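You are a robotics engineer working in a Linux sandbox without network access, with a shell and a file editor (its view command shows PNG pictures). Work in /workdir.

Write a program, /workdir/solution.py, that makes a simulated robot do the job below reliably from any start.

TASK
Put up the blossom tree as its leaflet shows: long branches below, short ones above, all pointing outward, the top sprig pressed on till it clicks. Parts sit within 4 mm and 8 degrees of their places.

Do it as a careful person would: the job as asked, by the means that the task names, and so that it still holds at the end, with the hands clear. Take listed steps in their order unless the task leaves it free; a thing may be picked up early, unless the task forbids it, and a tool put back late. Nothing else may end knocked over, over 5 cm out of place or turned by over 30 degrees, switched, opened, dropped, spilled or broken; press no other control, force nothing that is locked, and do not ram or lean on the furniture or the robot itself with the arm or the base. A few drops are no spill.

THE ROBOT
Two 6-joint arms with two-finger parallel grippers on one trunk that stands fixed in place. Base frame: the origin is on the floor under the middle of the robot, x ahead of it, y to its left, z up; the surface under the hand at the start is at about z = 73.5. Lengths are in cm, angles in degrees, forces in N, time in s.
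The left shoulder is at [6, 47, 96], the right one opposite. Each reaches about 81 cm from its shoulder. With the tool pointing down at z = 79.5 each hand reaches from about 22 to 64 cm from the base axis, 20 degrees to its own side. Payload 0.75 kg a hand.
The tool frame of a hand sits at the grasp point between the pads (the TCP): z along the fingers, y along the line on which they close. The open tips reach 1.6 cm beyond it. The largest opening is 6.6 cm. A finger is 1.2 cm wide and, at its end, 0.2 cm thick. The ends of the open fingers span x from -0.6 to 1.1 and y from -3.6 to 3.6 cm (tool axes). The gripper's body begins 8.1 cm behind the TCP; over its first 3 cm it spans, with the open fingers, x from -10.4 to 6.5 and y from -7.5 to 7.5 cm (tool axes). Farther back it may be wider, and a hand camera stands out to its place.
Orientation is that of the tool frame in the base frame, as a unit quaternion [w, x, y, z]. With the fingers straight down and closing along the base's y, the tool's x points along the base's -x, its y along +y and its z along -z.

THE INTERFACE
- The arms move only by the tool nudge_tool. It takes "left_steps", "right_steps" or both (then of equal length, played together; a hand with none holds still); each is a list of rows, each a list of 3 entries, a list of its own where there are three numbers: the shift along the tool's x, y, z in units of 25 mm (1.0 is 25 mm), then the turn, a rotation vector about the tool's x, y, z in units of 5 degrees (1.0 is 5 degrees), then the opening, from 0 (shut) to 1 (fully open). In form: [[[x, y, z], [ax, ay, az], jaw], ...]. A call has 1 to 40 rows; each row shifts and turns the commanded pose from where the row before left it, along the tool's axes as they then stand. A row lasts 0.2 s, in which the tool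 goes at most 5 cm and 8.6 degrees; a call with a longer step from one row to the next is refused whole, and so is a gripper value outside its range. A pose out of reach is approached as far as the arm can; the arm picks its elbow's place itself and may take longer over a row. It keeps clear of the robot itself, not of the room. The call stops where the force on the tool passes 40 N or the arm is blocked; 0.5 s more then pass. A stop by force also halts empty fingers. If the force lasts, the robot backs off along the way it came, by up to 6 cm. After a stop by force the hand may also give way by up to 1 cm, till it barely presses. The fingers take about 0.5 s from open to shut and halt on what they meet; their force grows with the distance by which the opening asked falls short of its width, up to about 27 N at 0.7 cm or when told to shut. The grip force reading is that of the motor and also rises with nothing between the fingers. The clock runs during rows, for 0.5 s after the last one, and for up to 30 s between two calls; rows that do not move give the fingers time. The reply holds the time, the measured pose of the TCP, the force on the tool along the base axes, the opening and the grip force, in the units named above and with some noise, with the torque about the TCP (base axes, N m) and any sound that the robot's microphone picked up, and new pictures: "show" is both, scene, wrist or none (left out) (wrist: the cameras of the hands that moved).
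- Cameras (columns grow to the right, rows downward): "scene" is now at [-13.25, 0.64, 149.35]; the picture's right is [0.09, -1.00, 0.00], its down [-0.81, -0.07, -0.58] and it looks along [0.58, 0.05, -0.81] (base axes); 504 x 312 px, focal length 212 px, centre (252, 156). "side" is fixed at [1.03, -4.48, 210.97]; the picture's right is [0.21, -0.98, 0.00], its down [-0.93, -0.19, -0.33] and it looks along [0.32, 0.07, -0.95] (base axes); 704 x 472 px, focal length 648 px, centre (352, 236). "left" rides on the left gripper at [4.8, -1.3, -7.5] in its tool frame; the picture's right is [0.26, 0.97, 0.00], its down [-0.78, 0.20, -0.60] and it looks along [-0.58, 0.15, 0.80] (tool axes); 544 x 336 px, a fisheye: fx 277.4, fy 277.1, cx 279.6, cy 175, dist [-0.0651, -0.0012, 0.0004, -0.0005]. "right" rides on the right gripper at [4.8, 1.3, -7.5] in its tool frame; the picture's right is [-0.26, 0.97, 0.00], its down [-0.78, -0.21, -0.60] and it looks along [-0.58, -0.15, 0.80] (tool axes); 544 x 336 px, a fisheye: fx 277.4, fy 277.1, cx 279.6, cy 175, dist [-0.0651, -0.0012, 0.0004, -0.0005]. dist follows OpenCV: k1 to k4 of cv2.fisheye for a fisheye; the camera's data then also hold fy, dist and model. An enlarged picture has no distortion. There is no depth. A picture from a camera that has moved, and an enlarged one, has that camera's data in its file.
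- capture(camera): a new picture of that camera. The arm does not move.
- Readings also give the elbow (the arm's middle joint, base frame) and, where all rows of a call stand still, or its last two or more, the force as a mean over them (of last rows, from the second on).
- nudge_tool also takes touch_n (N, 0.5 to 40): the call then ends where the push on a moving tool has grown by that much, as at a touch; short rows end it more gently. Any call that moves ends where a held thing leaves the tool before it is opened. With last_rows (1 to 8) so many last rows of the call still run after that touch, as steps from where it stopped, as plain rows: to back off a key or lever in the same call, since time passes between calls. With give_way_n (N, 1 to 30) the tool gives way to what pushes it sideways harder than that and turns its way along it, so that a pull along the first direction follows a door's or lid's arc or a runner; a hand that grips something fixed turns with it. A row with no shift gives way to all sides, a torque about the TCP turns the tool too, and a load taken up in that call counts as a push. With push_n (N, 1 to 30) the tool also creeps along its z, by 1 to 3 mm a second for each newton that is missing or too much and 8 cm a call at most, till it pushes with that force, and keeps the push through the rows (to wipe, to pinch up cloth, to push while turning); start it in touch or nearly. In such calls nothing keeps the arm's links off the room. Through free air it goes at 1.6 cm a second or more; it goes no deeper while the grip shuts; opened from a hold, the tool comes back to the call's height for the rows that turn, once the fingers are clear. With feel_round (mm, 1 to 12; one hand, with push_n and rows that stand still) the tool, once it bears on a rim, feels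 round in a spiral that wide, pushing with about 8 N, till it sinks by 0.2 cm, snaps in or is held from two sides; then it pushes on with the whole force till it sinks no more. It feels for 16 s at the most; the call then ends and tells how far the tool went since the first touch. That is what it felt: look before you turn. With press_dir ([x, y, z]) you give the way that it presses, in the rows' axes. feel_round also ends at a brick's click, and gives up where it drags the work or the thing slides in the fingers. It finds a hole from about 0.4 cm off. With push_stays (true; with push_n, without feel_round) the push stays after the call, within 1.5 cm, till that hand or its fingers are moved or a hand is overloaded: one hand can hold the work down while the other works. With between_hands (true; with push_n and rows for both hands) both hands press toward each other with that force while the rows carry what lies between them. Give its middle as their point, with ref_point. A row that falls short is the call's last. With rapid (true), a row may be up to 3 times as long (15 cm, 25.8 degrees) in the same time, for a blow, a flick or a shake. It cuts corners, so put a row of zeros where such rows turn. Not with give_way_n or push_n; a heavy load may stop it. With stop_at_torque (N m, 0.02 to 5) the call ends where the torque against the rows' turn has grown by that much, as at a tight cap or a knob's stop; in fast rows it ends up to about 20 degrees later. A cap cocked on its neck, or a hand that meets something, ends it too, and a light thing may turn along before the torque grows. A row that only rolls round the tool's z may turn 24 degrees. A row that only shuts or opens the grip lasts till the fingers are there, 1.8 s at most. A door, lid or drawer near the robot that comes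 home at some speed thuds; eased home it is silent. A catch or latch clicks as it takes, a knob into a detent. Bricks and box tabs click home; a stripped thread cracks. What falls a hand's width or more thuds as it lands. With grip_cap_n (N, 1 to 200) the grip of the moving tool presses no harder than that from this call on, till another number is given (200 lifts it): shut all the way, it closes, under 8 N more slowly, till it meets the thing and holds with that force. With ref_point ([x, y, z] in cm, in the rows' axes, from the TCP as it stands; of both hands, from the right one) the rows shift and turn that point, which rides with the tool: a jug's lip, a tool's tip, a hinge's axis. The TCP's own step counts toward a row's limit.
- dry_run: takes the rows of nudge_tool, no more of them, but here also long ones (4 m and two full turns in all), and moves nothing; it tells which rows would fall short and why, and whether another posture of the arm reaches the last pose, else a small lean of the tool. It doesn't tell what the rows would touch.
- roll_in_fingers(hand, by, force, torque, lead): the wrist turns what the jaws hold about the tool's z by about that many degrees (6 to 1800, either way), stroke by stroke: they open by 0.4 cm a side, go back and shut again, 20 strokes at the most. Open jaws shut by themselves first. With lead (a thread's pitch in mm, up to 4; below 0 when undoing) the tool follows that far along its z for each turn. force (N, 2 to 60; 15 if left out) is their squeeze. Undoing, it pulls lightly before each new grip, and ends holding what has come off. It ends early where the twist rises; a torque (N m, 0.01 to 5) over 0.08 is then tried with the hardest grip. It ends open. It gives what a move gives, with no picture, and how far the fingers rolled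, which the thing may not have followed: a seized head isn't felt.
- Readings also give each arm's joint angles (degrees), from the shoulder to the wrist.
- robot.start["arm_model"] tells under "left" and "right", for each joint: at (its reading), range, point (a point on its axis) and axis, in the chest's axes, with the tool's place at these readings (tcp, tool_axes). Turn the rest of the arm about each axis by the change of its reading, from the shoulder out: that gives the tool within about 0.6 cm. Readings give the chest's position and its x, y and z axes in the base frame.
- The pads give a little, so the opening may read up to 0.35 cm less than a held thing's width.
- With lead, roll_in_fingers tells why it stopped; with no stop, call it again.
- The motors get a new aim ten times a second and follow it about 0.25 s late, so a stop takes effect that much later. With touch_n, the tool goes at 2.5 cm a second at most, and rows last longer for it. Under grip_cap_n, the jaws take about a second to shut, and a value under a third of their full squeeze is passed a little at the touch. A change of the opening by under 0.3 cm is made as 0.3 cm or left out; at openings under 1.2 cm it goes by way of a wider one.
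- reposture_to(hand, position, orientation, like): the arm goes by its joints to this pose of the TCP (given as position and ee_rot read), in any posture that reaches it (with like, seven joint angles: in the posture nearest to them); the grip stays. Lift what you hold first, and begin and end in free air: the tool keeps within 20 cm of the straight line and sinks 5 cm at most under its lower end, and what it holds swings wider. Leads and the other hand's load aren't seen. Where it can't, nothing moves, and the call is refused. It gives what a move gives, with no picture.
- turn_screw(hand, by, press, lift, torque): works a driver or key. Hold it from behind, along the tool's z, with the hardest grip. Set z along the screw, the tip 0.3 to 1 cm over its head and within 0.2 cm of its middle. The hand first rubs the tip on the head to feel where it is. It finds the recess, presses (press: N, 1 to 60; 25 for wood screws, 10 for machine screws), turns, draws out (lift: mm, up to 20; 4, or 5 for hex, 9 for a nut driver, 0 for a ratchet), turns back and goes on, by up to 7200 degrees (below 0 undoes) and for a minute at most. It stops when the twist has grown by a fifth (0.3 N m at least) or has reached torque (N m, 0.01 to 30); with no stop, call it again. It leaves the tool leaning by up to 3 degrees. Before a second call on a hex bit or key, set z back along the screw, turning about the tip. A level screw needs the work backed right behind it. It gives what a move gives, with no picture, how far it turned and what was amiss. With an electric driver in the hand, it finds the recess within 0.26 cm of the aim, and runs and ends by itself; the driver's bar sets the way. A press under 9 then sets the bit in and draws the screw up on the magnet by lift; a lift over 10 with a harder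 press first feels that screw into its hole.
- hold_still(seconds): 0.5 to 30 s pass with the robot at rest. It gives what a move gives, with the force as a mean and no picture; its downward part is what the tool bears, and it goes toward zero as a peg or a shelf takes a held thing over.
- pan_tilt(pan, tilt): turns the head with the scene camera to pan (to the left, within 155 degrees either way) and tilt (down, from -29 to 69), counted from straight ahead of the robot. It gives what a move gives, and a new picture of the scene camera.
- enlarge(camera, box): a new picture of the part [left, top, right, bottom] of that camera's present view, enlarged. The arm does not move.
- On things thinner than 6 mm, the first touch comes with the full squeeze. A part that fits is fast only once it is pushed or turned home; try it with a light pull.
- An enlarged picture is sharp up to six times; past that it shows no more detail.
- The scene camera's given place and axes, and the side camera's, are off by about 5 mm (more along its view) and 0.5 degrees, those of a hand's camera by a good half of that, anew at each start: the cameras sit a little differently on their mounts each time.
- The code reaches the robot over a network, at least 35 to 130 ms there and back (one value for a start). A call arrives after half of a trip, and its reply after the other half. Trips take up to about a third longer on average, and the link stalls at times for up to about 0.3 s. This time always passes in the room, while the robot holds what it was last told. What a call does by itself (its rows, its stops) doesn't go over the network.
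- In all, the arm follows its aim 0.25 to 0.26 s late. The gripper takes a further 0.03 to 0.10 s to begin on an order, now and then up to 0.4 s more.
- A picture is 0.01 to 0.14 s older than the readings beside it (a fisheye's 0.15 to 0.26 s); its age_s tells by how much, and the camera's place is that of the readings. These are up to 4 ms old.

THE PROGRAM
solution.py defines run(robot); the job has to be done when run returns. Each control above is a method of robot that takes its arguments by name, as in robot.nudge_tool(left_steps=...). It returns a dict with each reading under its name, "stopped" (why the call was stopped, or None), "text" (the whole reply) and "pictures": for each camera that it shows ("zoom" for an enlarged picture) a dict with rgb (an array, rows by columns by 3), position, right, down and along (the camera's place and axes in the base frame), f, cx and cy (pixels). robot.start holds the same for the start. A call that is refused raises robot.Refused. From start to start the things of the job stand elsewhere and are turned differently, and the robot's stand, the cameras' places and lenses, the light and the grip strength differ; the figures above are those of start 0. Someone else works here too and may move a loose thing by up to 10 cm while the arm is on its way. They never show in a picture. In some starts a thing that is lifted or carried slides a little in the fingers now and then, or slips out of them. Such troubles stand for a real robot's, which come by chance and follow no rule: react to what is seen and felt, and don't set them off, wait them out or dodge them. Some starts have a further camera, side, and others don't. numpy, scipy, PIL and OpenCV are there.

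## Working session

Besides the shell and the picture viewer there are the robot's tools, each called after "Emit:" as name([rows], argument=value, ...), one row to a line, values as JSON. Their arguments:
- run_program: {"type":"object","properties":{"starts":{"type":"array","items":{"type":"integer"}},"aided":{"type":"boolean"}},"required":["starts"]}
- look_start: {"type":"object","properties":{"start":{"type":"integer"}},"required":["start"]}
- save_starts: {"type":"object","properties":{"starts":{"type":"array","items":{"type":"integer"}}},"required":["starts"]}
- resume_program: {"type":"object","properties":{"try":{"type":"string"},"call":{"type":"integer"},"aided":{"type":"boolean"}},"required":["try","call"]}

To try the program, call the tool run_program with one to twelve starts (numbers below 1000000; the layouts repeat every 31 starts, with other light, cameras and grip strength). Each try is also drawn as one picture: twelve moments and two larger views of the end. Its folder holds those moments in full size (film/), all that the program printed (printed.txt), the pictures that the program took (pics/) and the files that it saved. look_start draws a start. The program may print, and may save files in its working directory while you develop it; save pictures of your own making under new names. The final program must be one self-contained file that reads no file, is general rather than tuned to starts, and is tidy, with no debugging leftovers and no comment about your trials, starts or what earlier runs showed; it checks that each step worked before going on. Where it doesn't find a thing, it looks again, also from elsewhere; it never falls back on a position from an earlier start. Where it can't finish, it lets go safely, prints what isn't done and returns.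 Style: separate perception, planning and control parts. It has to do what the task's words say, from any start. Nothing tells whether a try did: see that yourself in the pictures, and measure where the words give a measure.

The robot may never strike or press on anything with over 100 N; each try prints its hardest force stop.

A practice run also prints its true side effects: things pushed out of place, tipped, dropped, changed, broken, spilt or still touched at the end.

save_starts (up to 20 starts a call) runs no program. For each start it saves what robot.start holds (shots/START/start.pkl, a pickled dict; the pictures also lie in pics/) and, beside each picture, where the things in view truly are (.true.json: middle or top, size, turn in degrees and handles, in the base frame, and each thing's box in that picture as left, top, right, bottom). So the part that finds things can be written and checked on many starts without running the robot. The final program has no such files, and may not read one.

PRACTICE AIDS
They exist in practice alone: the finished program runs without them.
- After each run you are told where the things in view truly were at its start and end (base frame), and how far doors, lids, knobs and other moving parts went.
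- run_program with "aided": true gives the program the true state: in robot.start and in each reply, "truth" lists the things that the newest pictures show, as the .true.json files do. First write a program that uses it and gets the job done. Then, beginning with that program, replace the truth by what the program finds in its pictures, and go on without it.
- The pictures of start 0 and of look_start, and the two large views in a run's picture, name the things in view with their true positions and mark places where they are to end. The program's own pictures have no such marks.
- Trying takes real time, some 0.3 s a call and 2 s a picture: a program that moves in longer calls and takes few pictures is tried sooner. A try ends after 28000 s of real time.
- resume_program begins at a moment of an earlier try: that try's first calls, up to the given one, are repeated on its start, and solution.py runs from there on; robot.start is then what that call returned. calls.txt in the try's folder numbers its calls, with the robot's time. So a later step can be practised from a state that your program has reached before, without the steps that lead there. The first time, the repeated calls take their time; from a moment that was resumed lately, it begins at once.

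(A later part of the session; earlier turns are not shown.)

View /tmp/m2.png

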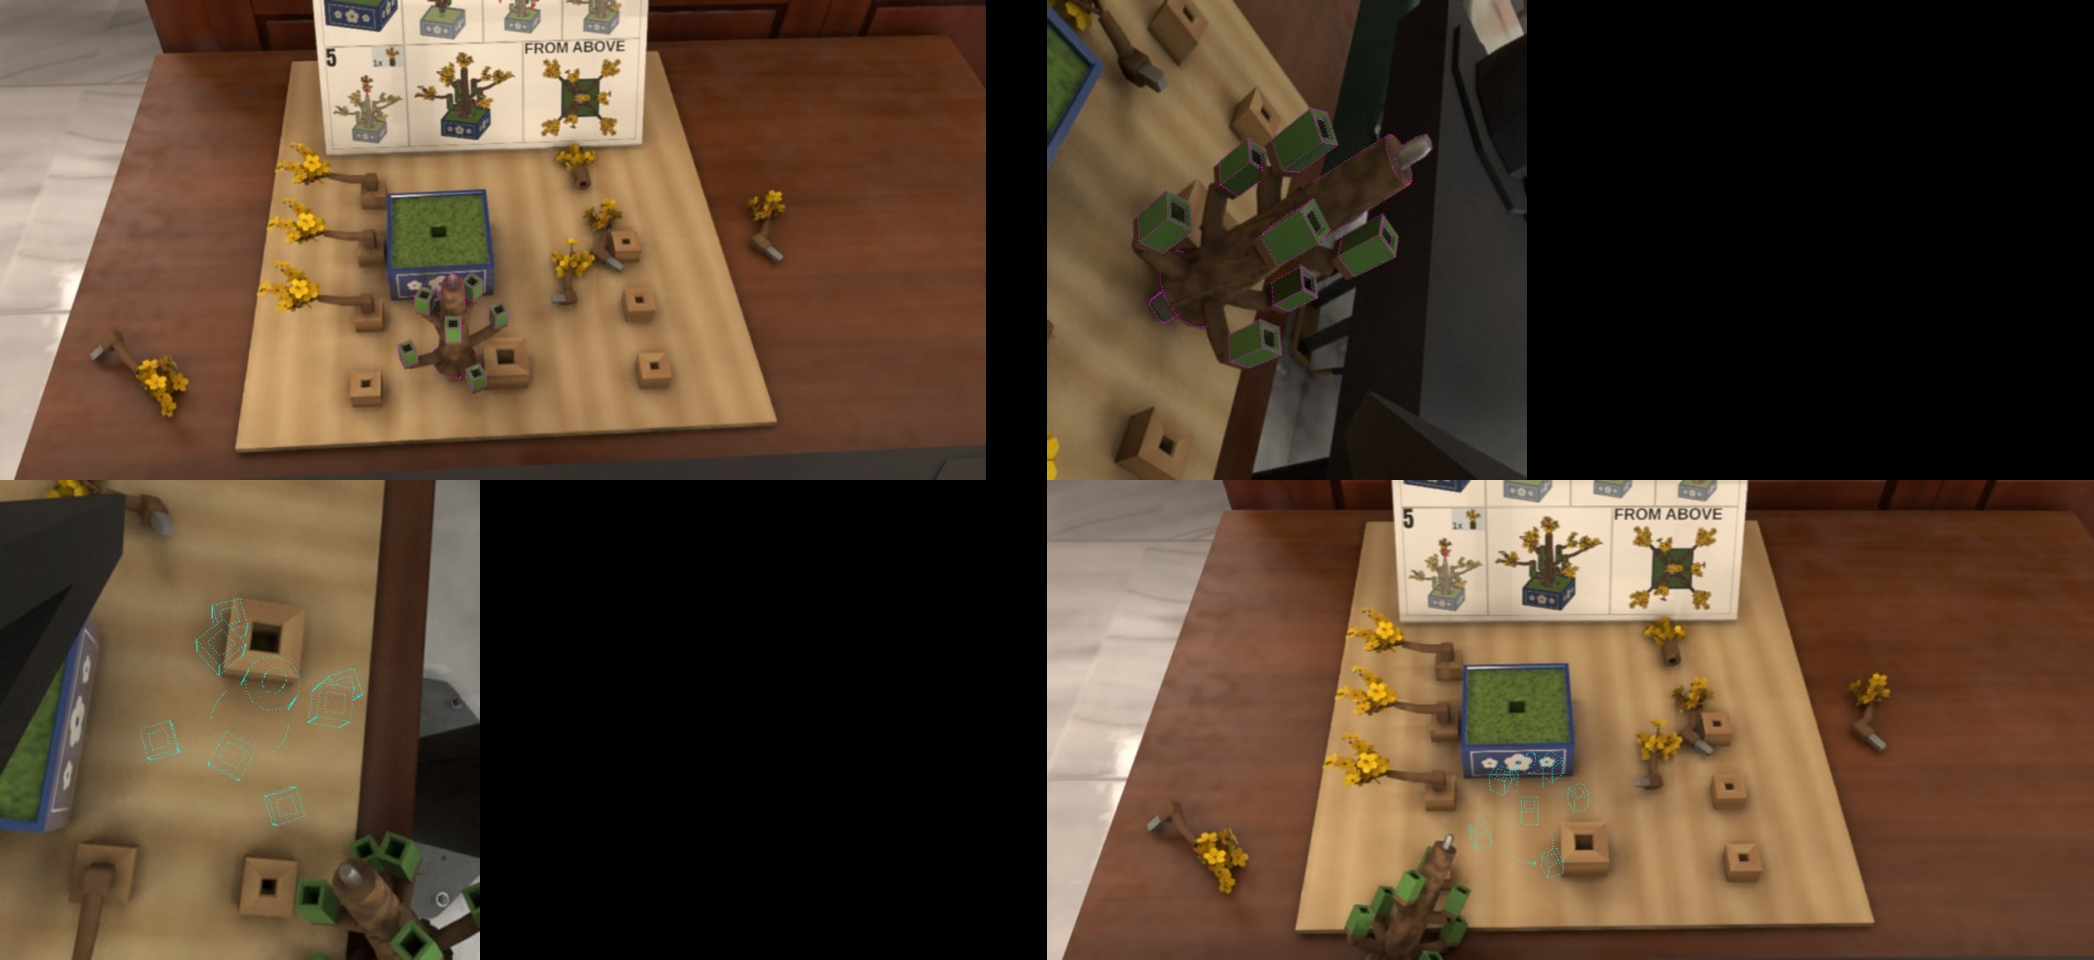

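```bash
cd /workdir && cat src/j_eyes.py
```

```text
from g_world import *

HEAD_PAN, HEAD_TILT, TILE = -3, 50, (105, 65)
GOOD_MATCH = 0.55
LEAST_EDGE = {"pot": 25, "trunk": 20, "long": 4.5, "short": 4.0, "sprig": 2.5}


class Eyes:
    """Takes pictures, and finds and follows the things of the kit in them."""

    def __init__(self, robot, room):
        self.robot, self.room = robot, room
        self.lenses = {camera: robot.start["pictures"][camera] for camera in HANDS}
        self.tints = {camera: [] for camera in (*HANDS, "scene")}

    def turn_head(self, pan=0.0, tilt=0.0):
        self.lenses["scene"] = self.robot.pan_tilt(pan=HEAD_PAN + pan, tilt=HEAD_TILT + tilt)["pictures"]["scene"]

    def eye(self, camera):
        lens, room = self.lenses[camera], self.room
        base = room.tool(camera) @ camera_mount(camera) if camera in HANDS else frame(lens["position"], lens["along"], lens["right"])
        return base @ room.belief.value[camera]

    def spots(self, camera, points):
        """Where points lie in the camera's plain picture."""
        lens, X = self.lenses[camera], apply(inv(self.eye(camera)), points)
        radius = np.hypot(X[:, 0], X[:, 1]) + 1e-9
        angle = np.minimum(np.arctan2(radius, X[:, 2]), 1.4)
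        bent = angle * (1 + lens["dist"][0] * angle ** 2 + lens["dist"][1] * angle ** 4) if camera in HANDS else np.tan(angle)
        return [lens["cx"], lens["cy"]] + X[:, :2] * (lens["f"] * bent / radius)[:, None]

    def enlarge(self, camera, box):
        return self.robot.enlarge(camera=camera, box=[int(edge) for edge in box])["pictures"]["zoom"]

    def view(self, camera, picture, distance):
        tint = board_tint(picture["rgb"])
        self.tints[camera] += [] if tint is None else [tint]
        tint = np.median(self.tints[camera] or self.tints["scene"] or [BOARD_TINT], 0)
        return View(picture, camera, tint, distance, dict(self.room.joints), dict(self.room.openings))

    def shoot(self, camera, centre, radius):
        """An enlarged view of a ball of the room, in a list; empty if the camera does not face it."""
        eye, size = self.eye(camera), np.array(self.lenses[camera]["rgb"].shape[1::-1])
        distance = apply(inv(eye), centre)[2]
        if distance < 3:
            return []
        spots = self.spots(camera, apply(frame(centre, centre - eye[:3, 3], eye[:3, 0]), circle(radius, 0)))
        rim = [60, 0] if camera in HANDS else [0, 0]
        low, high = np.maximum(spots.min(0), rim), np.minimum(spots.max(0), size - rim)
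        if (high - low).min() < 20:
            return []
        return [self.view(camera, self.enlarge(camera, np.r_[low, high]), distance)]

    def panorama(self):
        """The whole table in one sharp view, joined from enlarged tiles of the scene camera."""
        spots = self.spots("scene", grid([22, 82], [-48, 40], [74, 84]))
        low, high = np.maximum(spots.min(0), 0), np.minimum(spots.max(0), self.lenses["scene"]["rgb"].shape[1::-1])
        corners = grid(*[np.linspace(a, b - size, int(np.ceil((b - a) / (size - 1)))).astype(int) for a, b, size in zip(low, high, TILE)])
        tiles = [self.enlarge("scene", np.r_[corner, corner + TILE]) for corner in corners]
        centres = np.array([[tile["cx"], tile["cy"]] for tile in tiles])
        centre = centres.max(0)
        size = (centre - centres.min(0) + tiles[0]["rgb"].shape[1::-1]).astype(int)
        rgb = np.zeros((size[1], size[0], 3), np.uint8)
        for tile, offset in zip(tiles, centre - centres):
            cv2.warpAffine(tile["rgb"], np.c_[np.eye(2), offset], size.tolist(), rgb, cv2.INTER_LINEAR, cv2.BORDER_TRANSPARENT)
        return self.view("scene", {**tiles[0], "rgb": rgb, "cx": centre[0], "cy": centre[1]}, 98)

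    def shots(self, views):
        return [(view, self.room.belief.camera(view)) for view in views]

    def fronts(self, view, without):
        """What may stand in front of a thing in this view."""
        return self.room.things(without, view.joints) + self.room.limbs(HANDS, view.joints, view.openings)

    def screens(self, views, without):
        return [view.screen(self.fronts(view, without) + [(BLOCKS, self.room.place(self.room.board))], camera) for view, camera in self.shots(views)]

    def best_fit(self, views, guesses, screens, prior=None):
        """Of guesses (model, pose), the one whose edges and colours suit best: score, model, pose, and edge lengths."""
        shots, fits = self.shots(views), []
        for model, T in guesses:
            T, (matched, open_) = snap(model, shots, T, screens)
            score = agreement(model, shots, T[None], 0.15)[0] + 0.5 * matched - 0.15 * open_ + (prior or self.gravity(model))(T[None])[0]
            fits.append((score, model, T, np.array([matched, open_])))
        return max(fits, key=lambda fit: fit[0])

    def near(self, belief, views, body, screens):
        """The best pose for a body within its doubt."""
        model, T = body.form, belief.place(body, views[-1].joints)
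        middle, A = apply(T, model.shape.middle), belief.sway(views[-1], body)
        doubt = A @ belief.cov @ A.T + np.diag(spread(0.06, 0.4) ** 2)
        firmness = np.linalg.inv(doubt)

        def prior(poses):
            d = np.c_[apply(poses, [model.shape.middle])[:, 0] - middle, rotvec(poses[:, :3, :3] @ T[:3, :3].T)]
            return -0.4 * np.sqrt(np.einsum("ni,ij,nj->n", d, firmness, d) + 4)

        fit = self.best_fit(views, [(model, T)], screens, prior)
        if fit[3][0] < 0.78 * fit[3][1]:
            for view, camera in self.shots(views):
                view.uncover()
                view.cover(self.fronts(view, [body]), camera, apply(inv(camera), middle)[2] - 1, -0.05)
            steps = RANDOM.multivariate_normal(np.zeros(6), doubt, 2000) * RANDOM.uniform(0, 2, (2000, 1))
            poses = jiggle(np.repeat(T[None], len(steps), 0), model.shape.middle, steps)
            poses, _ = climb(model, self.shots(views), poses, prior, np.minimum(np.sqrt(np.diag(doubt)), spread(0.5, 9)), 15)
            fit = max(fit, self.best_fit(views, [(model, guess) for guess in poses[:3]], screens, prior), key=lambda fit: fit[0])
        return fit[2]

    def observe(self, views, *bodies):
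        """Refine the poses of bodies from views; returns those that were found where they were thought to be."""
        room = self.room
        if not views:
            return []
        for body in bodies:
            body.form = body.model
            if body.model is SPRIG and body.hand:
                body.form = SPRIG.squeezed(room.belief.value[body][1, :3], min((room.openings[body.hand] + 0.1) / CAP_WIDTH, 1))
        screens = {body: self.screens(views, [body]) for body in bodies}
        guesses = {body: self.near(room.belief, views, body, screens[body]) for body in bodies}
        pairs = [(view, body, hides) for body in bodies for view, hides in zip(views, screens[body])]
        while pairs:
            belief, lengths = room.belief.trace(pairs, guesses)
            good = (lengths[:, 0] > 0.35 * lengths[:, 1]) & (lengths[:, 0] > 1)
            for body in bodies:
                own = np.array([pair[1] is body for pair in pairs])
                matched, open_ = lengths[own].sum(0)
                good &= ~own | (matched > max(GOOD_MATCH * open_, LEAST_EDGE[body.model.name]))
            if good.all():
                room.belief = belief
                break
            pairs = [pair for pair, keep in zip(pairs, good) if keep]
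        return [body for body in bodies if any(pair[1] is body for pair in pairs)]

    def track(self, views, doubts):
        """Observe bodies that may each have moved by some doubt, or by much more if need be; True if all were seen."""
        before = self.room.belief
        seen = list(doubts)
        for _ in range(2):
            self.room.belief = before.copy()
            for body, sigma in doubts.items():
                self.room.belief.loosen(body, sigma * (1 if body in seen else 4), body.grasp.point if body.hand else None)
            seen = self.observe(views, *doubts)
            if len(seen) == len(doubts):
                return True
        return False

    def track_in_seat(self, views, body, seat):
        """Observe a part that has been let go in a seat, where only its height is in doubt; True if it was seen there."""
        host = self.room.host(body.model)
        if not self.track(views, {host: STANDING}):
            return False
        self.room.belief.tie(body, host, seat, IN_SEAT)
        return bool(self.observe(views, body))

    def presence(self, views, body, paint=None):
        """How much of the body (cm2) the colours show where it is thought to be, less what they show to be otherwise."""
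        self.clear_known(views, [body])
        return agreement(body.model, self.shots(views), self.room.place(body)[None], 0.15, paint)[0] if views else 0.0

    def check_tree(self, views):
        """Doubt the mounted parts that the colours speak against."""
        room = self.room
        for index, seat in list(room.mounted.items()):
            part = room.doubt(index)
            if self.presence(views, part) > -2:
                room.mounted[index] = seat
                room.forget(part)

    def find_board(self, view):
        t, (x, y) = np.linspace(-1, 1, 14), BOARD_HALF
        rim = np.r_[np.c_[np.full(14, -x), y * t], np.c_[25 * t - 6, np.full(14, y)], np.c_[25 * t - 6, np.full(14, -y)]]
        outward = np.repeat([[-1, 0], [0, 1], [0, -1]], 14, 0)
        X = np.r_[np.c_[rim - outward, np.zeros(len(rim))], np.c_[rim + 1.2 * outward, np.full(len(rim), TABLE_TOP - BOARD_TOP)]]
        poses = upright(grid(np.arange(46, 76, 0.7), np.arange(-22, 16, 0.7), [BOARD_TOP], np.arange(-7.5, 8, 1.5)))
        contrast = view.blurred(view.layer("board") - view.layer("table") - view.layer("bark"), 0.7)
        seen = view.read(contrast[None], 0, view.pixel(apply(inv(self.room.belief.camera(view)) @ poses, X)))
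        score = seen[:, :len(rim)].mean(1) - seen[:, len(rim):].mean(1)
        if score.max() > 0.6:
            board, T = self.room.board, poses[score.argmax()]
            self.room.belief.put(board, T, spread([1, 1, 0.02], [0.02, 0.02, 1]))
            self.room.belief, _ = self.room.belief.trace([(view, board, None)], {board: T}, (1, 0.6, 0.3, 0.2))

    def field(self, heights):
        """Points of a grid over the board and the table round it, outside the leaflet."""
        X = grid(np.arange(-37, 22, 0.5), np.arange(-48, 45, 0.5), heights)
        return apply(self.room.place(self.room.board), X[(X[:, 0] < 10) | (np.abs(X[:, 1]) > 21)])

    def resting(self, model, turns, spot, eye):
        """Poses that rest on the board with the model's coloured part where the eye sees the spot."""
        T, balls, heart = turns.copy(), carry(turns, model.shape.balls), apply(turns, [model.heart])[:, 0]
        height = BOARD_TOP - 0.2 - (balls[..., 2] - balls[..., 3]).min(-1) + heart[:, 2]
        T[:, :3, 3] = eye + (spot - eye) * ((height - eye[2]) / (spot[2] - eye[2]))[:, None] - heart
        return T

    def gravity(self, model):
        def prior(T):
            gap = 0 * T[:, 0, 0] if model is TRUNK and self.room.planted else self.room.floor_gap(model, T)
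            return -3 * np.maximum(-gap - 0.3, 0) - 1.5 * np.clip(gap - 0.3, 0, 3)
        return prior

    def clear_known(self, views, without=(), decoy=PRINTED_BLOSSOMS):
        """Take what is known, and the leaflet's pictures of the kit, out of the search."""
        for view, camera in self.shots(views):
            view.uncover()
            view.cover(self.fronts(view, without) + [(decoy, self.room.place(self.room.board))], camera)

    def adopt(self, views, body, fit, sigma):
        """Take a fitted pose for the body's, if its edges bear that out."""
        _, _, T, (matched, open_) = fit
        self.room.belief.put(body, T, sigma)
        return matched > GOOD_MATCH * open_ and bool(self.observe(views, body))

    def find_pot(self, views):
        pot, shots = self.room.pot, self.shots(views)
        self.room.forget(pot)
        self.clear_known(views, decoy=LEAFLET)
        for spot in patches(shots, "moss", self.field([MOSS_TOP]), 3, 2):
            around = np.arange(-3, 3.1, 0.5)
            poses = upright(grid(spot[0] + around, spot[1] + around, [BOARD_TOP], np.arange(-45, 45, 5)))
            poses, _ = climb(POT, shots, poses, lambda T: 0, spread([0.5, 0.5, 0], [0, 0, 6]), 15)
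            fit = self.best_fit(views, [(POT, T) for T in poses[:2]], self.screens(views, [pot]))
            level = upright([[*fit[2][:2, 3], BOARD_TOP, yaw_of(fit[2])]])[0]
            if self.adopt(views, pot, (0, POT, level, fit[3]), spread([0.6, 0.6, 0.03], [0.1, 0.1, 4])):
                return
        self.room.forget(pot)

    def trunk_guesses(self, shots):
        """Likely poses of the trunk, standing or lying, where its sockets show."""
        spots = patches(shots, "socket", self.field([3, 6, 9, 12] if len(shots) > 1 else [8]), 0.7, 7)
        if not spots:
            return []
        spot, around, poses = np.median(spots, 0), np.arange(-4, 4.1, 1), []
        standing, lying = np.array([turn(2, yaw) for yaw in range(0, 360, 8)]), all_turns()[np.abs(all_turns()[:, 2, 2]) < 0.6]
        for turns, offsets in ((standing, around), (lying, around[1::2])):
            resting = self.resting(TRUNK, turns, spot, shots[0][1][:3, 3])
            poses += list(climb(TRUNK, shots, np.concatenate([shift(x, y) @ resting for x, y in grid(offsets, offsets)]), self.gravity(TRUNK))[0][:2])
        poses = np.array([climb(TRUNK, shots, (T @ turn(2, 90 * k))[None], self.gravity(TRUNK), keep=6)[0][0] for T in poses for k in range(4)])
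        return poses[np.argsort(-agreement(TRUNK, shots, poses, 0.15))[:5]]

    def find_trunk(self, views):
        room = self.room
        room.forget(room.trunk)
        for potted in [True] * (room.planted and room.known(room.pot)) + [False]:
            self.clear_known(views, decoy=LEAFLET)
            poses = room.place(room.pot) @ np.array(TRUNK_SEATS) if potted else self.trunk_guesses(self.shots(views))
            if len(poses):
                fit = self.best_fit(views, [(TRUNK, T) for T in poses], self.screens(views, [room.trunk, "mounted"]))
                if self.adopt(views, room.trunk, fit, spread(0.5, 4)):
                    room.planted = potted
                    return
                room.forget(room.trunk)

    def hanging(self, point, spot):
        """Poses in all orientations with a point of the thing at the spot."""
        poses = all_turns().copy()
        poses[:, :3, 3] = spot - apply(poses, [point])[:, 0]
        return poses

    def holder_guesses(self, shots, model, spot):
        """The likeliest pose of a branch in a holder with its blossoms near the spot, if the colours allow one."""
        stands = self.room.place(self.room.board) @ STANDS
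        score = agreement(model, shots, stands, 0.4) - 99 * (np.linalg.norm(apply(stands, [model.heart])[:, 0] - spot, axis=1) > 8)
        return [(model, stands[score.argmax()])] if model is not SPRIG and score.max() > 0 else []

    def nearby_guesses(self, shots, model, T):
        """Likely poses of a part that was thought to lie so."""
        poses = [T, *climb(model, shots, T[None], self.gravity(model), keep=6)[0][:2]]
        return [(model, guess) for guess in poses] + self.holder_guesses(shots, model, apply(T, model.heart))

    def blossom_guesses(self, shots, spot):
        """For each kind of part, likely poses with its blossoms at the spot."""
        guesses = []
        for model in (LONG, SHORT, SPRIG):
            poses = self.hanging(model.heart, spot) if len(shots) > 1 else self.resting(model, all_turns(), spot, shots[0][1][:3, 3])
            guesses += [(model, T) for T in climb(model, shots, poses, self.gravity(model))[0][:3]] + self.holder_guesses(shots, model, spot)
        return guesses

    def peg_guesses(self, shots, spot):
        poses = self.hanging([0, 0, -BRANCH_PEG / 2], spot)
        return [(model, T) for model in (LONG, SHORT) for T in climb(model, shots, poses, self.gravity(model), spread(0.2, 9))[0][:2]]

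    def find_parts(self, views, centre=None, radius=7.5):
        """Find the loose parts that aren't known for sure: all from one far view, or those round a point from close views.

        A part is sure once close views bear its edges out, and for as long as no view's colours speak against it."""
        room, shots, close = self.room, self.shots(views), centre is not None
        for part in room.loose():
            part.sure = part.sure and self.presence(views, part) > -1 and room.gap(part.model, room.place(part), [part]) > -0.9
        old = [(part, room.place(part)) for part in room.loose() if not (part.sure or close and norm(room.middle(part) - centre) > radius)]
        X = centre + grid(*[np.arange(-radius, radius, 0.5)] * 3) if close else self.field([2])
        X = X[(np.linalg.norm((X - centre)[:, :2], axis=1) < radius) & (X[:, 2] > TABLE_TOP)] if close else X
        for part, _ in old:
            room.forget(part)
        self.clear_known(views)
        lots, found = [self.nearby_guesses(shots, part.model, T) for part, T in old], []
        for _ in range(2):
            lots += [self.blossom_guesses(shots, spot) for spot in patches(shots, "bloom", X, 1.5, 3 if close else 12)]
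            lots += [self.peg_guesses(shots, spot) for spot in patches(shots, "peg", X, 0.35, 2 * close)]
            screens = self.screens(views, [])
            for _, model, T, (matched, open_) in sorted((self.best_fit(views, lot, screens) for lot in lots), key=lambda fit: -fit[0]):
                whole, blossoms = (agreement(model, shots, T[None], 0.15, paint)[0] for paint in (None, "bloom"))
                sharp = matched > max(0.8 * open_, 2.5 * LEAST_EDGE[model.name])
                if whole > 1.5 and blossoms > 0.3 - 1.3 * sharp and room.gap(model, T) > -0.9:
                    found.append(room.add(model, T, spread(0.4, 6)))
                    for view, camera in shots:
                        view.cover([(model.shape, T)], camera)
            lots = []
            self.clear_known(views)
        for part, T in old:
            likely = max(agreement(part.model, shots, T[None], 0.15, paint)[0] for paint in (None, "bloom")[:1 + close]) > -1
            if likely and room.gap(part.model, T) > -0.5:
                room.add(part.model, T, spread(0.4, 6))
        for part in found:
            part.sure = close and bool(self.observe(views, part))
```

```bash
cd /workdir && cat src/f_vision.py
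```

```text
from e_kit import *

# For each paint, with the board at BOARD_TINT: mean and spread of lightness ln(G), warmth ln(R/B) and hue ln(RB/GG),
# then the slopes of warmth on lightness, of hue on lightness and of hue on warmth.
BOARD_TINT = np.array([0.23, -0.37, 4.75])
COLOURS = {
    "bark": (4.08, 0.74, -0.07, 0.27, 0.07, 0.03, -0.14, -0.0, -0.16),
    "peg": (4.49, 0.2, -0.04, 0.24, 0.07, 0.024, -0.19, -0.0, -0.09),
    "bloom": (4.44, 1.72, -1.16, 0.41, 0.19, 0.182, 0.03, -0.15, -0.71),
    "socket": (4.47, 0.42, -0.98, 0.42, 0.15, 0.151, -0.13, 0.04, -0.07),
    "moss": (4.52, 0.55, -0.87, 0.23, 0.12, 0.124, 0.02, -0.05, -0.16),
    "glaze": (4.09, -0.27, 0.24, 0.24, 0.21, 0.045, 0.08, -0.1, -0.15),
    "holder": (4.38, 0.76, -0.14, 0.36, 0.08, 0.034, -0.21, 0.01, -0.23),
    "board": (4.75, 0.6, -0.14, 0.21, 0.05, 0.022, -0.07, -0.03, -0.11),
    "table": (4.03, 0.81, 0.1, 0.23, 0.14, 0.032, -0.39, -0.01, -0.17),
    "finger": (3.52, 0.28, -0.01, 0.37, 0.15, 0.054, -0.18, -0.04, -0.15),
    "paper": (5.19, 0.17, -0.05, 0.22, 0.06, 0.023, -0.1, -0.0, -0.22),
    "hole": (2.3, 0.6, -0.1, 0.35, 0.5, 0.3, 0, 0, 0),
}
LOOK_ALIKES = {"bark": [("holder", 0.25), ("table", 0.15)], "socket": [("moss", 0.5)], "moss": [("socket", 0.5)], "glaze": [("peg", 0.5), ("paper", 0.5)],
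               "peg": [("paper", 0.4)]}
CLOSE_ENOUGH, EDGE_SPACING = 0.045, 3.0


def sample(image, uv):
    uv = uv.astype(np.float32, copy=False)
    return cv2.remap(image, uv[..., 0], uv[..., 1], cv2.INTER_LINEAR, borderMode=cv2.BORDER_REPLICATE)


def tints(rgb):
    L = np.log(rgb.astype(np.float32) + 4)
    return np.stack([L[..., 0] - L[..., 1], L[..., 2] - L[..., 1], L[..., 1]], -1)


def board_tint(rgb):
    """The colour of the board in a picture, or None if it shows little of it."""
    t = tints(cv2.blur(rgb, (5, 5))[::4, ::4]).reshape(-1, 3)
    hue = t[:, 0] + t[:, 1]
    board = (hue < -0.04) & (hue > -0.3) & (t[:, 0] > 0.04) & (t[:, 1] < -0.18) & (t[:, 2] > 4.1)
    return np.median(t[board], 0) if board.mean() > 0.2 else None


class View:
    """A pinhole picture, with the chance of each paint at each pixel."""

    def __init__(self, picture, camera, tint, distance, joints, openings):
        self.camera, self.joints, self.openings = camera, joints, openings
        self.f, self.centre = picture["f"], np.array([picture["cx"], picture["cy"]]) - 0.5
        self.given = frame(picture["position"], picture["along"], picture["right"])
        self.size, self.scale = np.array(picture["rgb"].shape[1::-1]), self.f / distance
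        self.smooth = cv2.GaussianBlur(picture["rgb"].astype(np.float32), (0, 0), 0.8)
        self.shrink = min(0.75, 14 / self.scale)
        small = cv2.resize(self.smooth, None, fx=self.shrink, fy=self.shrink, interpolation=cv2.INTER_AREA)
        r, b, light = np.moveaxis(tints(small) - (tint - BOARD_TINT).astype(np.float32), -1, 0)
        features = light, np.minimum(r - b, 1.8), cv2.GaussianBlur(np.maximum(r + b, -1.3), (0, 0), 0.5)
        chance = {}
        for paint, numbers in COLOURS.items():
            mean, sigma, slope = np.reshape(numbers, (3, 3)).astype(np.float32)
            light, warmth, hue = (x - m for x, m in zip(features, mean))
            miss = sum((x / s) ** 2 for x, s in zip((light, warmth - slope[0] * light, hue - slope[1] * light - slope[2] * warmth), sigma))
            chance[paint] = (1 + miss / 8) ** -5.5 / sigma.prod()
        total = sum(chance.values())
        self.chance = np.array([(chance[paint] + sum(share * chance[twin] for twin, share in LOOK_ALIKES.get(paint, ()))) / total for paint in PAINTS])
        self.uncover()

    def pixel(self, X):
        return self.centre + self.f * X[..., :2] / np.maximum(X[..., 2:], 1)

    def holds(self, uv, margin=3):
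        return ((uv > margin) & (uv < self.size - 1 - margin)).all(-1)

    def layer(self, paint):
        return self.chance[PAINTS.index(paint)]

    def blurred(self, image, cm):
        return cv2.GaussianBlur(image, (0, 0), cm * self.scale * self.shrink)

    def read(self, stack, layer, uv):
        """Values from a stack of maps, each point from its own layer."""
        spot = np.clip((uv + 0.5) * np.float32(self.shrink) - 0.5, 0, np.array(stack.shape[:0:-1], np.float32) - 1)
        spot[..., 1] += layer * stack.shape[1]
        return sample(stack.reshape(-1, stack.shape[2]), spot)

    def depth(self, things, camera, swell=0.0):
        """A rough map of the distance to the things (shape, pose)."""
        depth = np.full(self.chance.shape[1:], 999, np.float32)
        balls = np.concatenate([np.zeros((0, 4))] + [carry(inv(camera) @ T, shape.balls) for shape, T in things])
        balls = balls[balls[:, 2] > balls[:, 3] + 3]
        balls = balls[np.argsort(-balls[:, 2])]
        spots = np.round((self.pixel(balls[:, :3]) + 0.5) * self.shrink - 0.5).astype(int)
        for spot, (_, _, z, radius) in zip(spots.tolist(), balls):
            cv2.circle(depth, spot, int(max(radius + swell, 0) * self.f / z * self.shrink), z, -1)
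        return depth

    def screen(self, things, camera):
        """A test of which points, in the camera's frame, lie behind or inside the things."""
        depth = self.depth(things, camera, -0.05)[None]

        def hides(Y):
            inside = clearance(things, np.c_[apply(camera, Y), np.zeros(len(Y))][:, None], 0.0) < -0.15
            return inside | (self.read(depth, 0, self.pixel(Y)[None])[0] < Y[:, 2] - 0.3)
        return hides

    def uncover(self):
        self.covered, self.maps = np.zeros(self.chance.shape[1:], bool), {}

    def cover(self, things, camera, nearer_than=900, swell=0.25):
        """Take the pixels of things already known out of the search."""
        self.covered, self.maps = self.covered | (self.depth(things, camera, swell) < nearer_than), {}

    def evidence(self, blur):
        """Maps of how well each pixel suits a point of each paint of the kit, then a point beside that paint."""
        if blur not in self.maps:
            hidden = self.layer("finger") + 0.6 * self.layer("bloom") + 0.6 * self.layer("hole")
            stack = np.concatenate([np.minimum(2 * self.chance[:KIT_PAINTS] - 1 + hidden, 1), -self.chance[:KIT_PAINTS]])
            stack[PAINTS.index("peg")] += 0.7 * self.layer("holder")
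            stack[:, self.covered] = 0
            for image in stack:
                image[...] = self.blurred(image, blur)
            stack[:, [0, -1]] = stack[:, :, [0, -1]] = 0
            self.maps[blur] = stack
        return self.maps[blur]

    def edges(self, model, T, reach, hides=None):
        """Seek the model's outline near where the pose T puts it: points, edge pixels, normals, found, and not hidden."""
        X, along, outward, paint = model.outline(inv(T)[:3, 3], EDGE_SPACING / self.scale)
        Y = apply(T, X)
        uv = self.pixel(Y)
        keep = self.holds(uv, 5) & (Y[:, 2] > 3)
        if hides and keep.any():
            keep &= ~hides(Y)
        X, along, outward, paint, uv = X[keep], along[keep], outward[keep], paint[keep, None], uv[keep]
        if not len(X):
            return X, uv, uv, keep[:0], keep[:0]
        tangent = unit(self.pixel(apply(T, X + 0.01 * along)) - uv)
        normal = tangent[:, ::-1] * [-1, 1]
        out = np.sign(((self.pixel(apply(T, X + 0.01 * outward)) - uv) * normal).sum(1))
        normal *= np.where(out < 0, -1, 1)[:, None]
        reach = round(max(2, reach * self.scale))
        s = np.arange(-reach - 1, reach + 1.01, 0.5)
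        spots = uv[:, None] + normal[:, None] * s[:, None]
        profile = sum(sample(self.smooth, spots + k * tangent[:, None]) for k in (-1.5, 0, 1.5)) / 3
        slope = (profile[:, 2:] - profile[:, :-2]) / (profile.mean((1, 2))[:, None, None] + 10)
        grey = slope.mean(2)
        strength = np.sqrt(grey ** 2 + 4 * ((slope - grey[..., None]) ** 2).sum(2))
        a, b, c, s, spots = strength[:, :-2], strength[:, 1:-1], strength[:, 2:], s[2:-2], spots[:, 2:-2]
        beside = [spots + k * normal[:, None] * max(2.0, 0.1 * self.scale) for k in (-1, 1)]
        inner, outer = (self.read(self.chance, paint, at) for at in beside)
        suits = np.where(out[:, None] == 0, np.minimum(inner, outer), inner * (1 - 0.5 * outer))
        suits = np.where(paint == PAINTS.index("hole"), grey[:, 1:-1] > 0, suits)
        finger, bloom = (np.maximum(*(self.read(self.chance, PAINTS.index(name), at) for at in beside)) for name in ("finger", "bloom"))
        hidden = (finger > 0.5) & (inner < 0.5) | (bloom > 0.5)
        score = ((b > a) & (b >= c) & (b > 0.025) & ~hidden) * np.minimum(b, 0.15) * (0.15 + suits) * np.exp(-(s / reach) ** 2)
        i, k = np.arange(len(X)), score.argmax(1)
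        offset = s[k] + 0.25 * np.clip((a - c)[i, k] / np.minimum((a - 2 * b + c)[i, k], -1e-9), -2, 2)
        return X, uv + normal * offset[:, None], normal, (score[i, k] > 0) & (suits[i, k] > 0.08), ~hidden[:, len(s) // 2]


def edge_terms(view, camera, T, model, marks, reach):
    """Normal equations for the thing's pose from the edge points found; and the lengths (cm) matched and open to view."""
    X, edge, normal, found, open_ = marks
    Y = apply(inv(camera) @ T, X)
    miss = ((view.pixel(Y) - edge) * normal).sum(1) * Y[:, 2] / view.f
    slope = np.c_[normal, -(normal * Y[:, :2]).sum(1) / Y[:, 2]] @ camera[:3, :3].T
    J = np.c_[slope, np.cross((X - model.shape.middle) @ T[:3, :3].T, slope)]
    length, blur = EDGE_SPACING / view.scale, 1 / view.scale
    weight = found * length / (0.02 ** 2 + (0.3 * blur) ** 2) / (1 + (miss / max(0.4 * reach, 0.8 * blur)) ** 2) ** 2
    matched = found & open_ & (np.abs(miss) < max(CLOSE_ENOUGH, 0.8 * blur))
    return (J.T * weight) @ J, (J.T * weight) @ miss, length * np.array([matched.sum(), open_.sum()])


def snap(model, shots, T, screens, reaches=(0.45, 0.3, 0.2, 0.12, 0.08)):
    """Pull a pose onto the edges in the shots (view, camera pose); also gives the lengths matched and open to view."""
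    tether, total = np.diag(spread(0.2, 5) ** -2), np.zeros(6)
    for reach in reaches:
        marks = [view.edges(model, inv(camera) @ T, reach, hides) for (view, camera), hides in zip(shots, screens)]
        for _ in range(2):
            H, g, lengths = map(sum, zip(*(edge_terms(view, camera, T, model, m, reach) for (view, camera), m in zip(shots, marks))))
            step = -np.linalg.solve(H + tether, g + tether @ total)
            T, total = moved(T, step, apply(T, model.shape.middle)), total + step
    return T, lengths / len(shots)


def agreement(model, shots, T, blur, paint=None):
    """How well (cm2) the colours in the shots, or just one, suit the model at each pose of a stack."""
    points, layers, weights = model.looks
    total = np.zeros(len(T))
    for view, camera in shots:
        for first in range(0, len(T), 2000):
            M = (inv(camera) @ T[first:first + 2000]).astype(np.float32)
            toward = -(apply(M, [model.shape.middle]) @ M[:, :3, :3])[:, 0]
            side = (toward @ model.SIDES.T).argmax(1)
            X = points[side] @ np.swapaxes(M[:, :3, :3], 1, 2) + M[:, None, :3, 3]
            uv = view.centre.astype(np.float32) + np.float32(view.f) * X[..., :2] / np.maximum(X[..., 2:], 1)
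            counted = True if paint is None else layers[side] == PAINTS.index(paint)
            total[first:first + 2000] += (view.read(view.evidence(blur), layers[side], uv) * counted).sum(1) * weights[side]
    return total / len(shots)


def jiggle(T, about, steps):
    """Each pose shifted and turned, about a point of the thing, by its row of steps."""
    out, pivot = T.copy(), apply(T, [about])[:, 0]
    out[:, :3, :3] = rot(steps[:, 3:]) @ T[:, :3, :3]
    out[:, :3, 3] = pivot + steps[:, :3] - out[:, :3, :3] @ about
    return out


def distinct(model, T, score, count, gap):
    """The best poses that differ from each other."""
    order = np.argsort(-score)[:40 * count]
    marks = apply(T[order], model.shape.middle + 4 * np.eye(3) - 1).reshape(len(order), -1)
    kept, open_ = [], np.ones(len(order), bool)
    while open_.any() and len(kept) < count:
        kept.append(open_.argmax())
        open_ &= np.abs(marks - marks[kept[-1]]).max(1) > gap
    return order[kept]


def climb(model, shots, T, prior, stride=spread(0.5, 9), keep=24):
    """From a stack of guesses to the few poses, best first, that the colours and the prior like most."""
    score = agreement(model, shots, T, 0.4) + prior(T)
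    for size, blur, count in ((1, 0.4, keep), (0.7, 0.4, keep), (0.5, 0.15, keep // 2), (0.3, 0.15, keep // 3), (0.2, 0.15, 5), (0.12, 0.15, 4)):
        T = T[distinct(model, T, score, count, 1.2)]
        for _ in range(2):
            steps = RANDOM.normal(size=(len(T), 40, 6)) * stride * size
            steps[:, 0] = 0
            tried = jiggle(np.repeat(T, 40, 0), model.shape.middle, steps.reshape(-1, 6))
            scores = (agreement(model, shots, tried, blur) + prior(tried)).reshape(len(T), 40)
            T, score = tried.reshape(-1, 40, 4, 4)[np.arange(len(T)), scores.argmax(1)], scores.max(1)
    order = distinct(model, T, score, 4, 1.2)
    return T[order], score[order]


@lru_cache(maxsize=None)
def all_turns():
    """Orientations about 14 degrees apart."""
    poles = np.array([frame(np.zeros(3), z, [0.6, 0.7, 0.1]) for z in sphere_points(200)])
    return (poles[:, None] @ np.array([turn(2, a) for a in np.arange(0, 360, 15)])).reshape(-1, 4, 4)


def patches(shots, paint, X, size, count):
    """The points, among X, round which the shots show most of a paint."""
    share = np.ones(len(X))
    for view, camera in shots:
        uv = view.pixel(apply(inv(camera), X))
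        dense = view.blurred(np.where(view.covered, np.float32(0.06), view.layer(paint) + 0.1 * view.layer("finger")), size)
        value = np.concatenate([view.read(dense[None], 0, part[None])[0] for part in np.array_split(uv, 1 + len(X) // 30000)])
        share *= np.where(view.holds(uv), value, 0.08)
    share, found = share ** (1 / len(shots)), []
    while len(found) < count and share.max() > 0.14:
        found.append(X[share.argmax()])
        share[np.linalg.norm((X - found[-1]) * [1, 1, 0.6], axis=1) < 2.4 * size] = 0
    return found
```

```bash
cd /workdir && ls runs/034_start105/ck | sort -n | tr '\n' ' '; ls runs/034_start105/ov | tr '\n' ' ' | cut -c1-1500; echo; cat dev/p9.py; ls dev; ls runs/034_start105/dump | head -50 | tr '\n' ' '
```

```text
11.pkl 25.pkl 42.pkl 211.pkl 324.pkl 380.pkl 406.pkl 432.pkl 459.pkl 499.pkl 526.pkl 551.pkl 568.pkl 593.pkl 601.pkl 626.pkl 634.pkl 658.pkl 666.pkl 679.pkl 703.pkl 719.pkl 741.pkl 753.pkl 765.pkl 789.pkl 797.pkl 809.pkl 834.pkl 842.pkl 855.pkl 881.pkl 890.pkl 896.pkl 909.pkl 944.pkl 0011_parts.jpg 0011_pot.jpg 0011_trunk.jpg 0013_trunk.jpg 0015_trunk.jpg 0017_trunk.jpg 0025_parts.jpg 0025_pot.jpg 0025_trunk.jpg 0027_pot.jpg 0029_pot.jpg 0032_pot.jpg 0034_pot.jpg 0042_parts.jpg 0042_pot.jpg 0044_pot.jpg 0046_pot.jpg 0051_parts.jpg 0055_parts.jpg 0059_parts.jpg 0063_parts.jpg 0067_parts.jpg 0071_parts.jpg 0075_parts.jpg 0079_parts.jpg 0083_parts.jpg 0087_parts.jpg 0091_parts.jpg 0095_parts.jpg 0099_parts.jpg 0103_parts.jpg 0107_parts.jpg 0111_parts.jpg 0113_parts.jpg 0117_parts.jpg 0121_parts.jpg 0125_parts.jpg 0129_parts.jpg 0133_parts.jpg 0137_parts.jpg 0141_parts.jpg 0145_parts.jpg 0147_parts.jpg 0151_parts.jpg 0155_parts.jpg 0157_parts.jpg 0159_parts.jpg 0161_parts.jpg 0163_parts.jpg 0165_parts.jpg 0167_parts.jpg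 0169_parts.jpg 0173_parts.jpg 0177_parts.jpg 0181_parts.jpg 0185_parts.jpg 0187_parts.jpg 0191_parts.jpg 0195_parts.jpg 0199_parts.jpg 0211_parts.jpg 0211_pot.jpg 0215_parts.jpg 0219_parts.jpg 0223_parts.jpg 0227_parts.jpg 0231_parts.jpg 0235_parts.jpg 0239_parts.jpg 0243_parts.jpg 0247_parts.jpg 0251_parts.jpg 0255_parts.jpg 0259_parts.jpg 0263_parts.jpg 0265_parts.jpg 0269_parts.jpg 0271_parts.jpg 0275_parts.jpg 0279_parts.jpg 0281_parts.jpg 0283_parts.jpg 0285_parts.jpg 0287_parts.jpg 0291_parts.jpg 0295_parts.jpg 0299_parts.jpg 0301_parts.jpg 0305_parts.jpg 0309_parts.jpg 0311_parts.jpg 0313_parts.jpg 0315_parts.jpg 0324_parts.jpg 0324_pot.jpg 0324_trunk.jpg 0328_parts.jpg 0332_parts.jpg 0336_parts.jpg 0340_parts.jpg 0344_parts.jpg 0348_pa

from p1 import *
import probe
probe.log=lambda *a:None
J=probe.restore(sys.argv[1]); R=J.room; P=J.planner
print('pot',R.place(R.pot)[:2,3].round(1),'board',R.place(R.board)[:2,3].round(1))
for b in R.loose():
    c=P.pick_costs(b.model,R.place(b),P.scenery(b))[0]
    c2=P.pick_costs(b.model,R.place(b),R.furniture(sunk=.3))[0]
    print(b.model.name,R.middle(b).round(1),R.place(b)[:3,2].round(2),b.sure,c.min().round(1),np.isfinite(c).sum(),c2.min().round(1),np.isfinite(c2).sum())
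P.json
__pycache__
armdata0.pkl
balls.py
base.py
branch_fit.pkl
build.py
c1.py
c2.py
c3.py
c4.py
c5.py
cal1.py
cal2.py
cal3.py
cal4.py
carve.py
carve2.py
carved.pkl
colfit.py
collect1.py
colours.py
d1.py
d10.py
d2.py
d3.py
d4.py
d5.py
d6.py
d7.py
d8.py
d9.py
data.py
e_kit_param.py
ed.py
exp1.py
exp2.py
exp3.py
exp4.py
feas.py
fit0.pkl
labels.pkl
labels2.pkl
lagstat.py
layouts.py
lint.py
mont.py
obs_big.pkl
p1.py
p10.py
p2.py
p3.py
p4.py
p5.py
p6.py
p7.py
p8.py
p9.py
pfit.py
pfit2.py
pix.pkl
pool.pkl
probe.py
py
rest.py
room10.pkl
room12.pkl
room13.pkl
room16.pkl
room17.pkl
room19.pkl
room4.pkl
s1.py
s2.py
s3.py
s4.py
s5.py
s6.py
s7.py
s8.py
shape0.py
t_poke.py
trunk_fit.pkl
use.sh
v0.pkl
v0c.pkl
v1.pkl
vis.py
0011_parts.pkl 0015_lost.pkl 0017_lost.pkl 0025_lost.pkl 0025_parts.pkl 0042_parts.pkl 0051_parts.pkl 0055_parts.pkl 0059_parts.pkl 0063_parts.pkl 0067_parts.pkl 0071_parts.pkl 0075_parts.pkl 0079_parts.pkl 0083_parts.pkl 0087_parts.pkl 0091_parts.pkl 0095_parts.pkl 0099_parts.pkl 0103_parts.pkl 0107_parts.pkl 0111_parts.pkl 0113_parts.pkl 0117_parts.pkl 0121_parts.pkl 0125_parts.pkl 0129_parts.pkl 0133_parts.pkl 0137_parts.pkl 0141_parts.pkl 0145_parts.pkl 0147_parts.pkl 0151_parts.pkl 0155_parts.pkl 0157_parts.pkl 0159_parts.pkl 0161_parts.pkl 0163_parts.pkl 0165_parts.pkl 0167_parts.pkl 0169_parts.pkl 0173_parts.pkl 0177_parts.pkl 0181_parts.pkl 0185_parts.pkl 0187_parts.pkl 0191_parts.pkl 0195_parts.pkl 0199_parts.pkl 0211_parts.pkl 
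```

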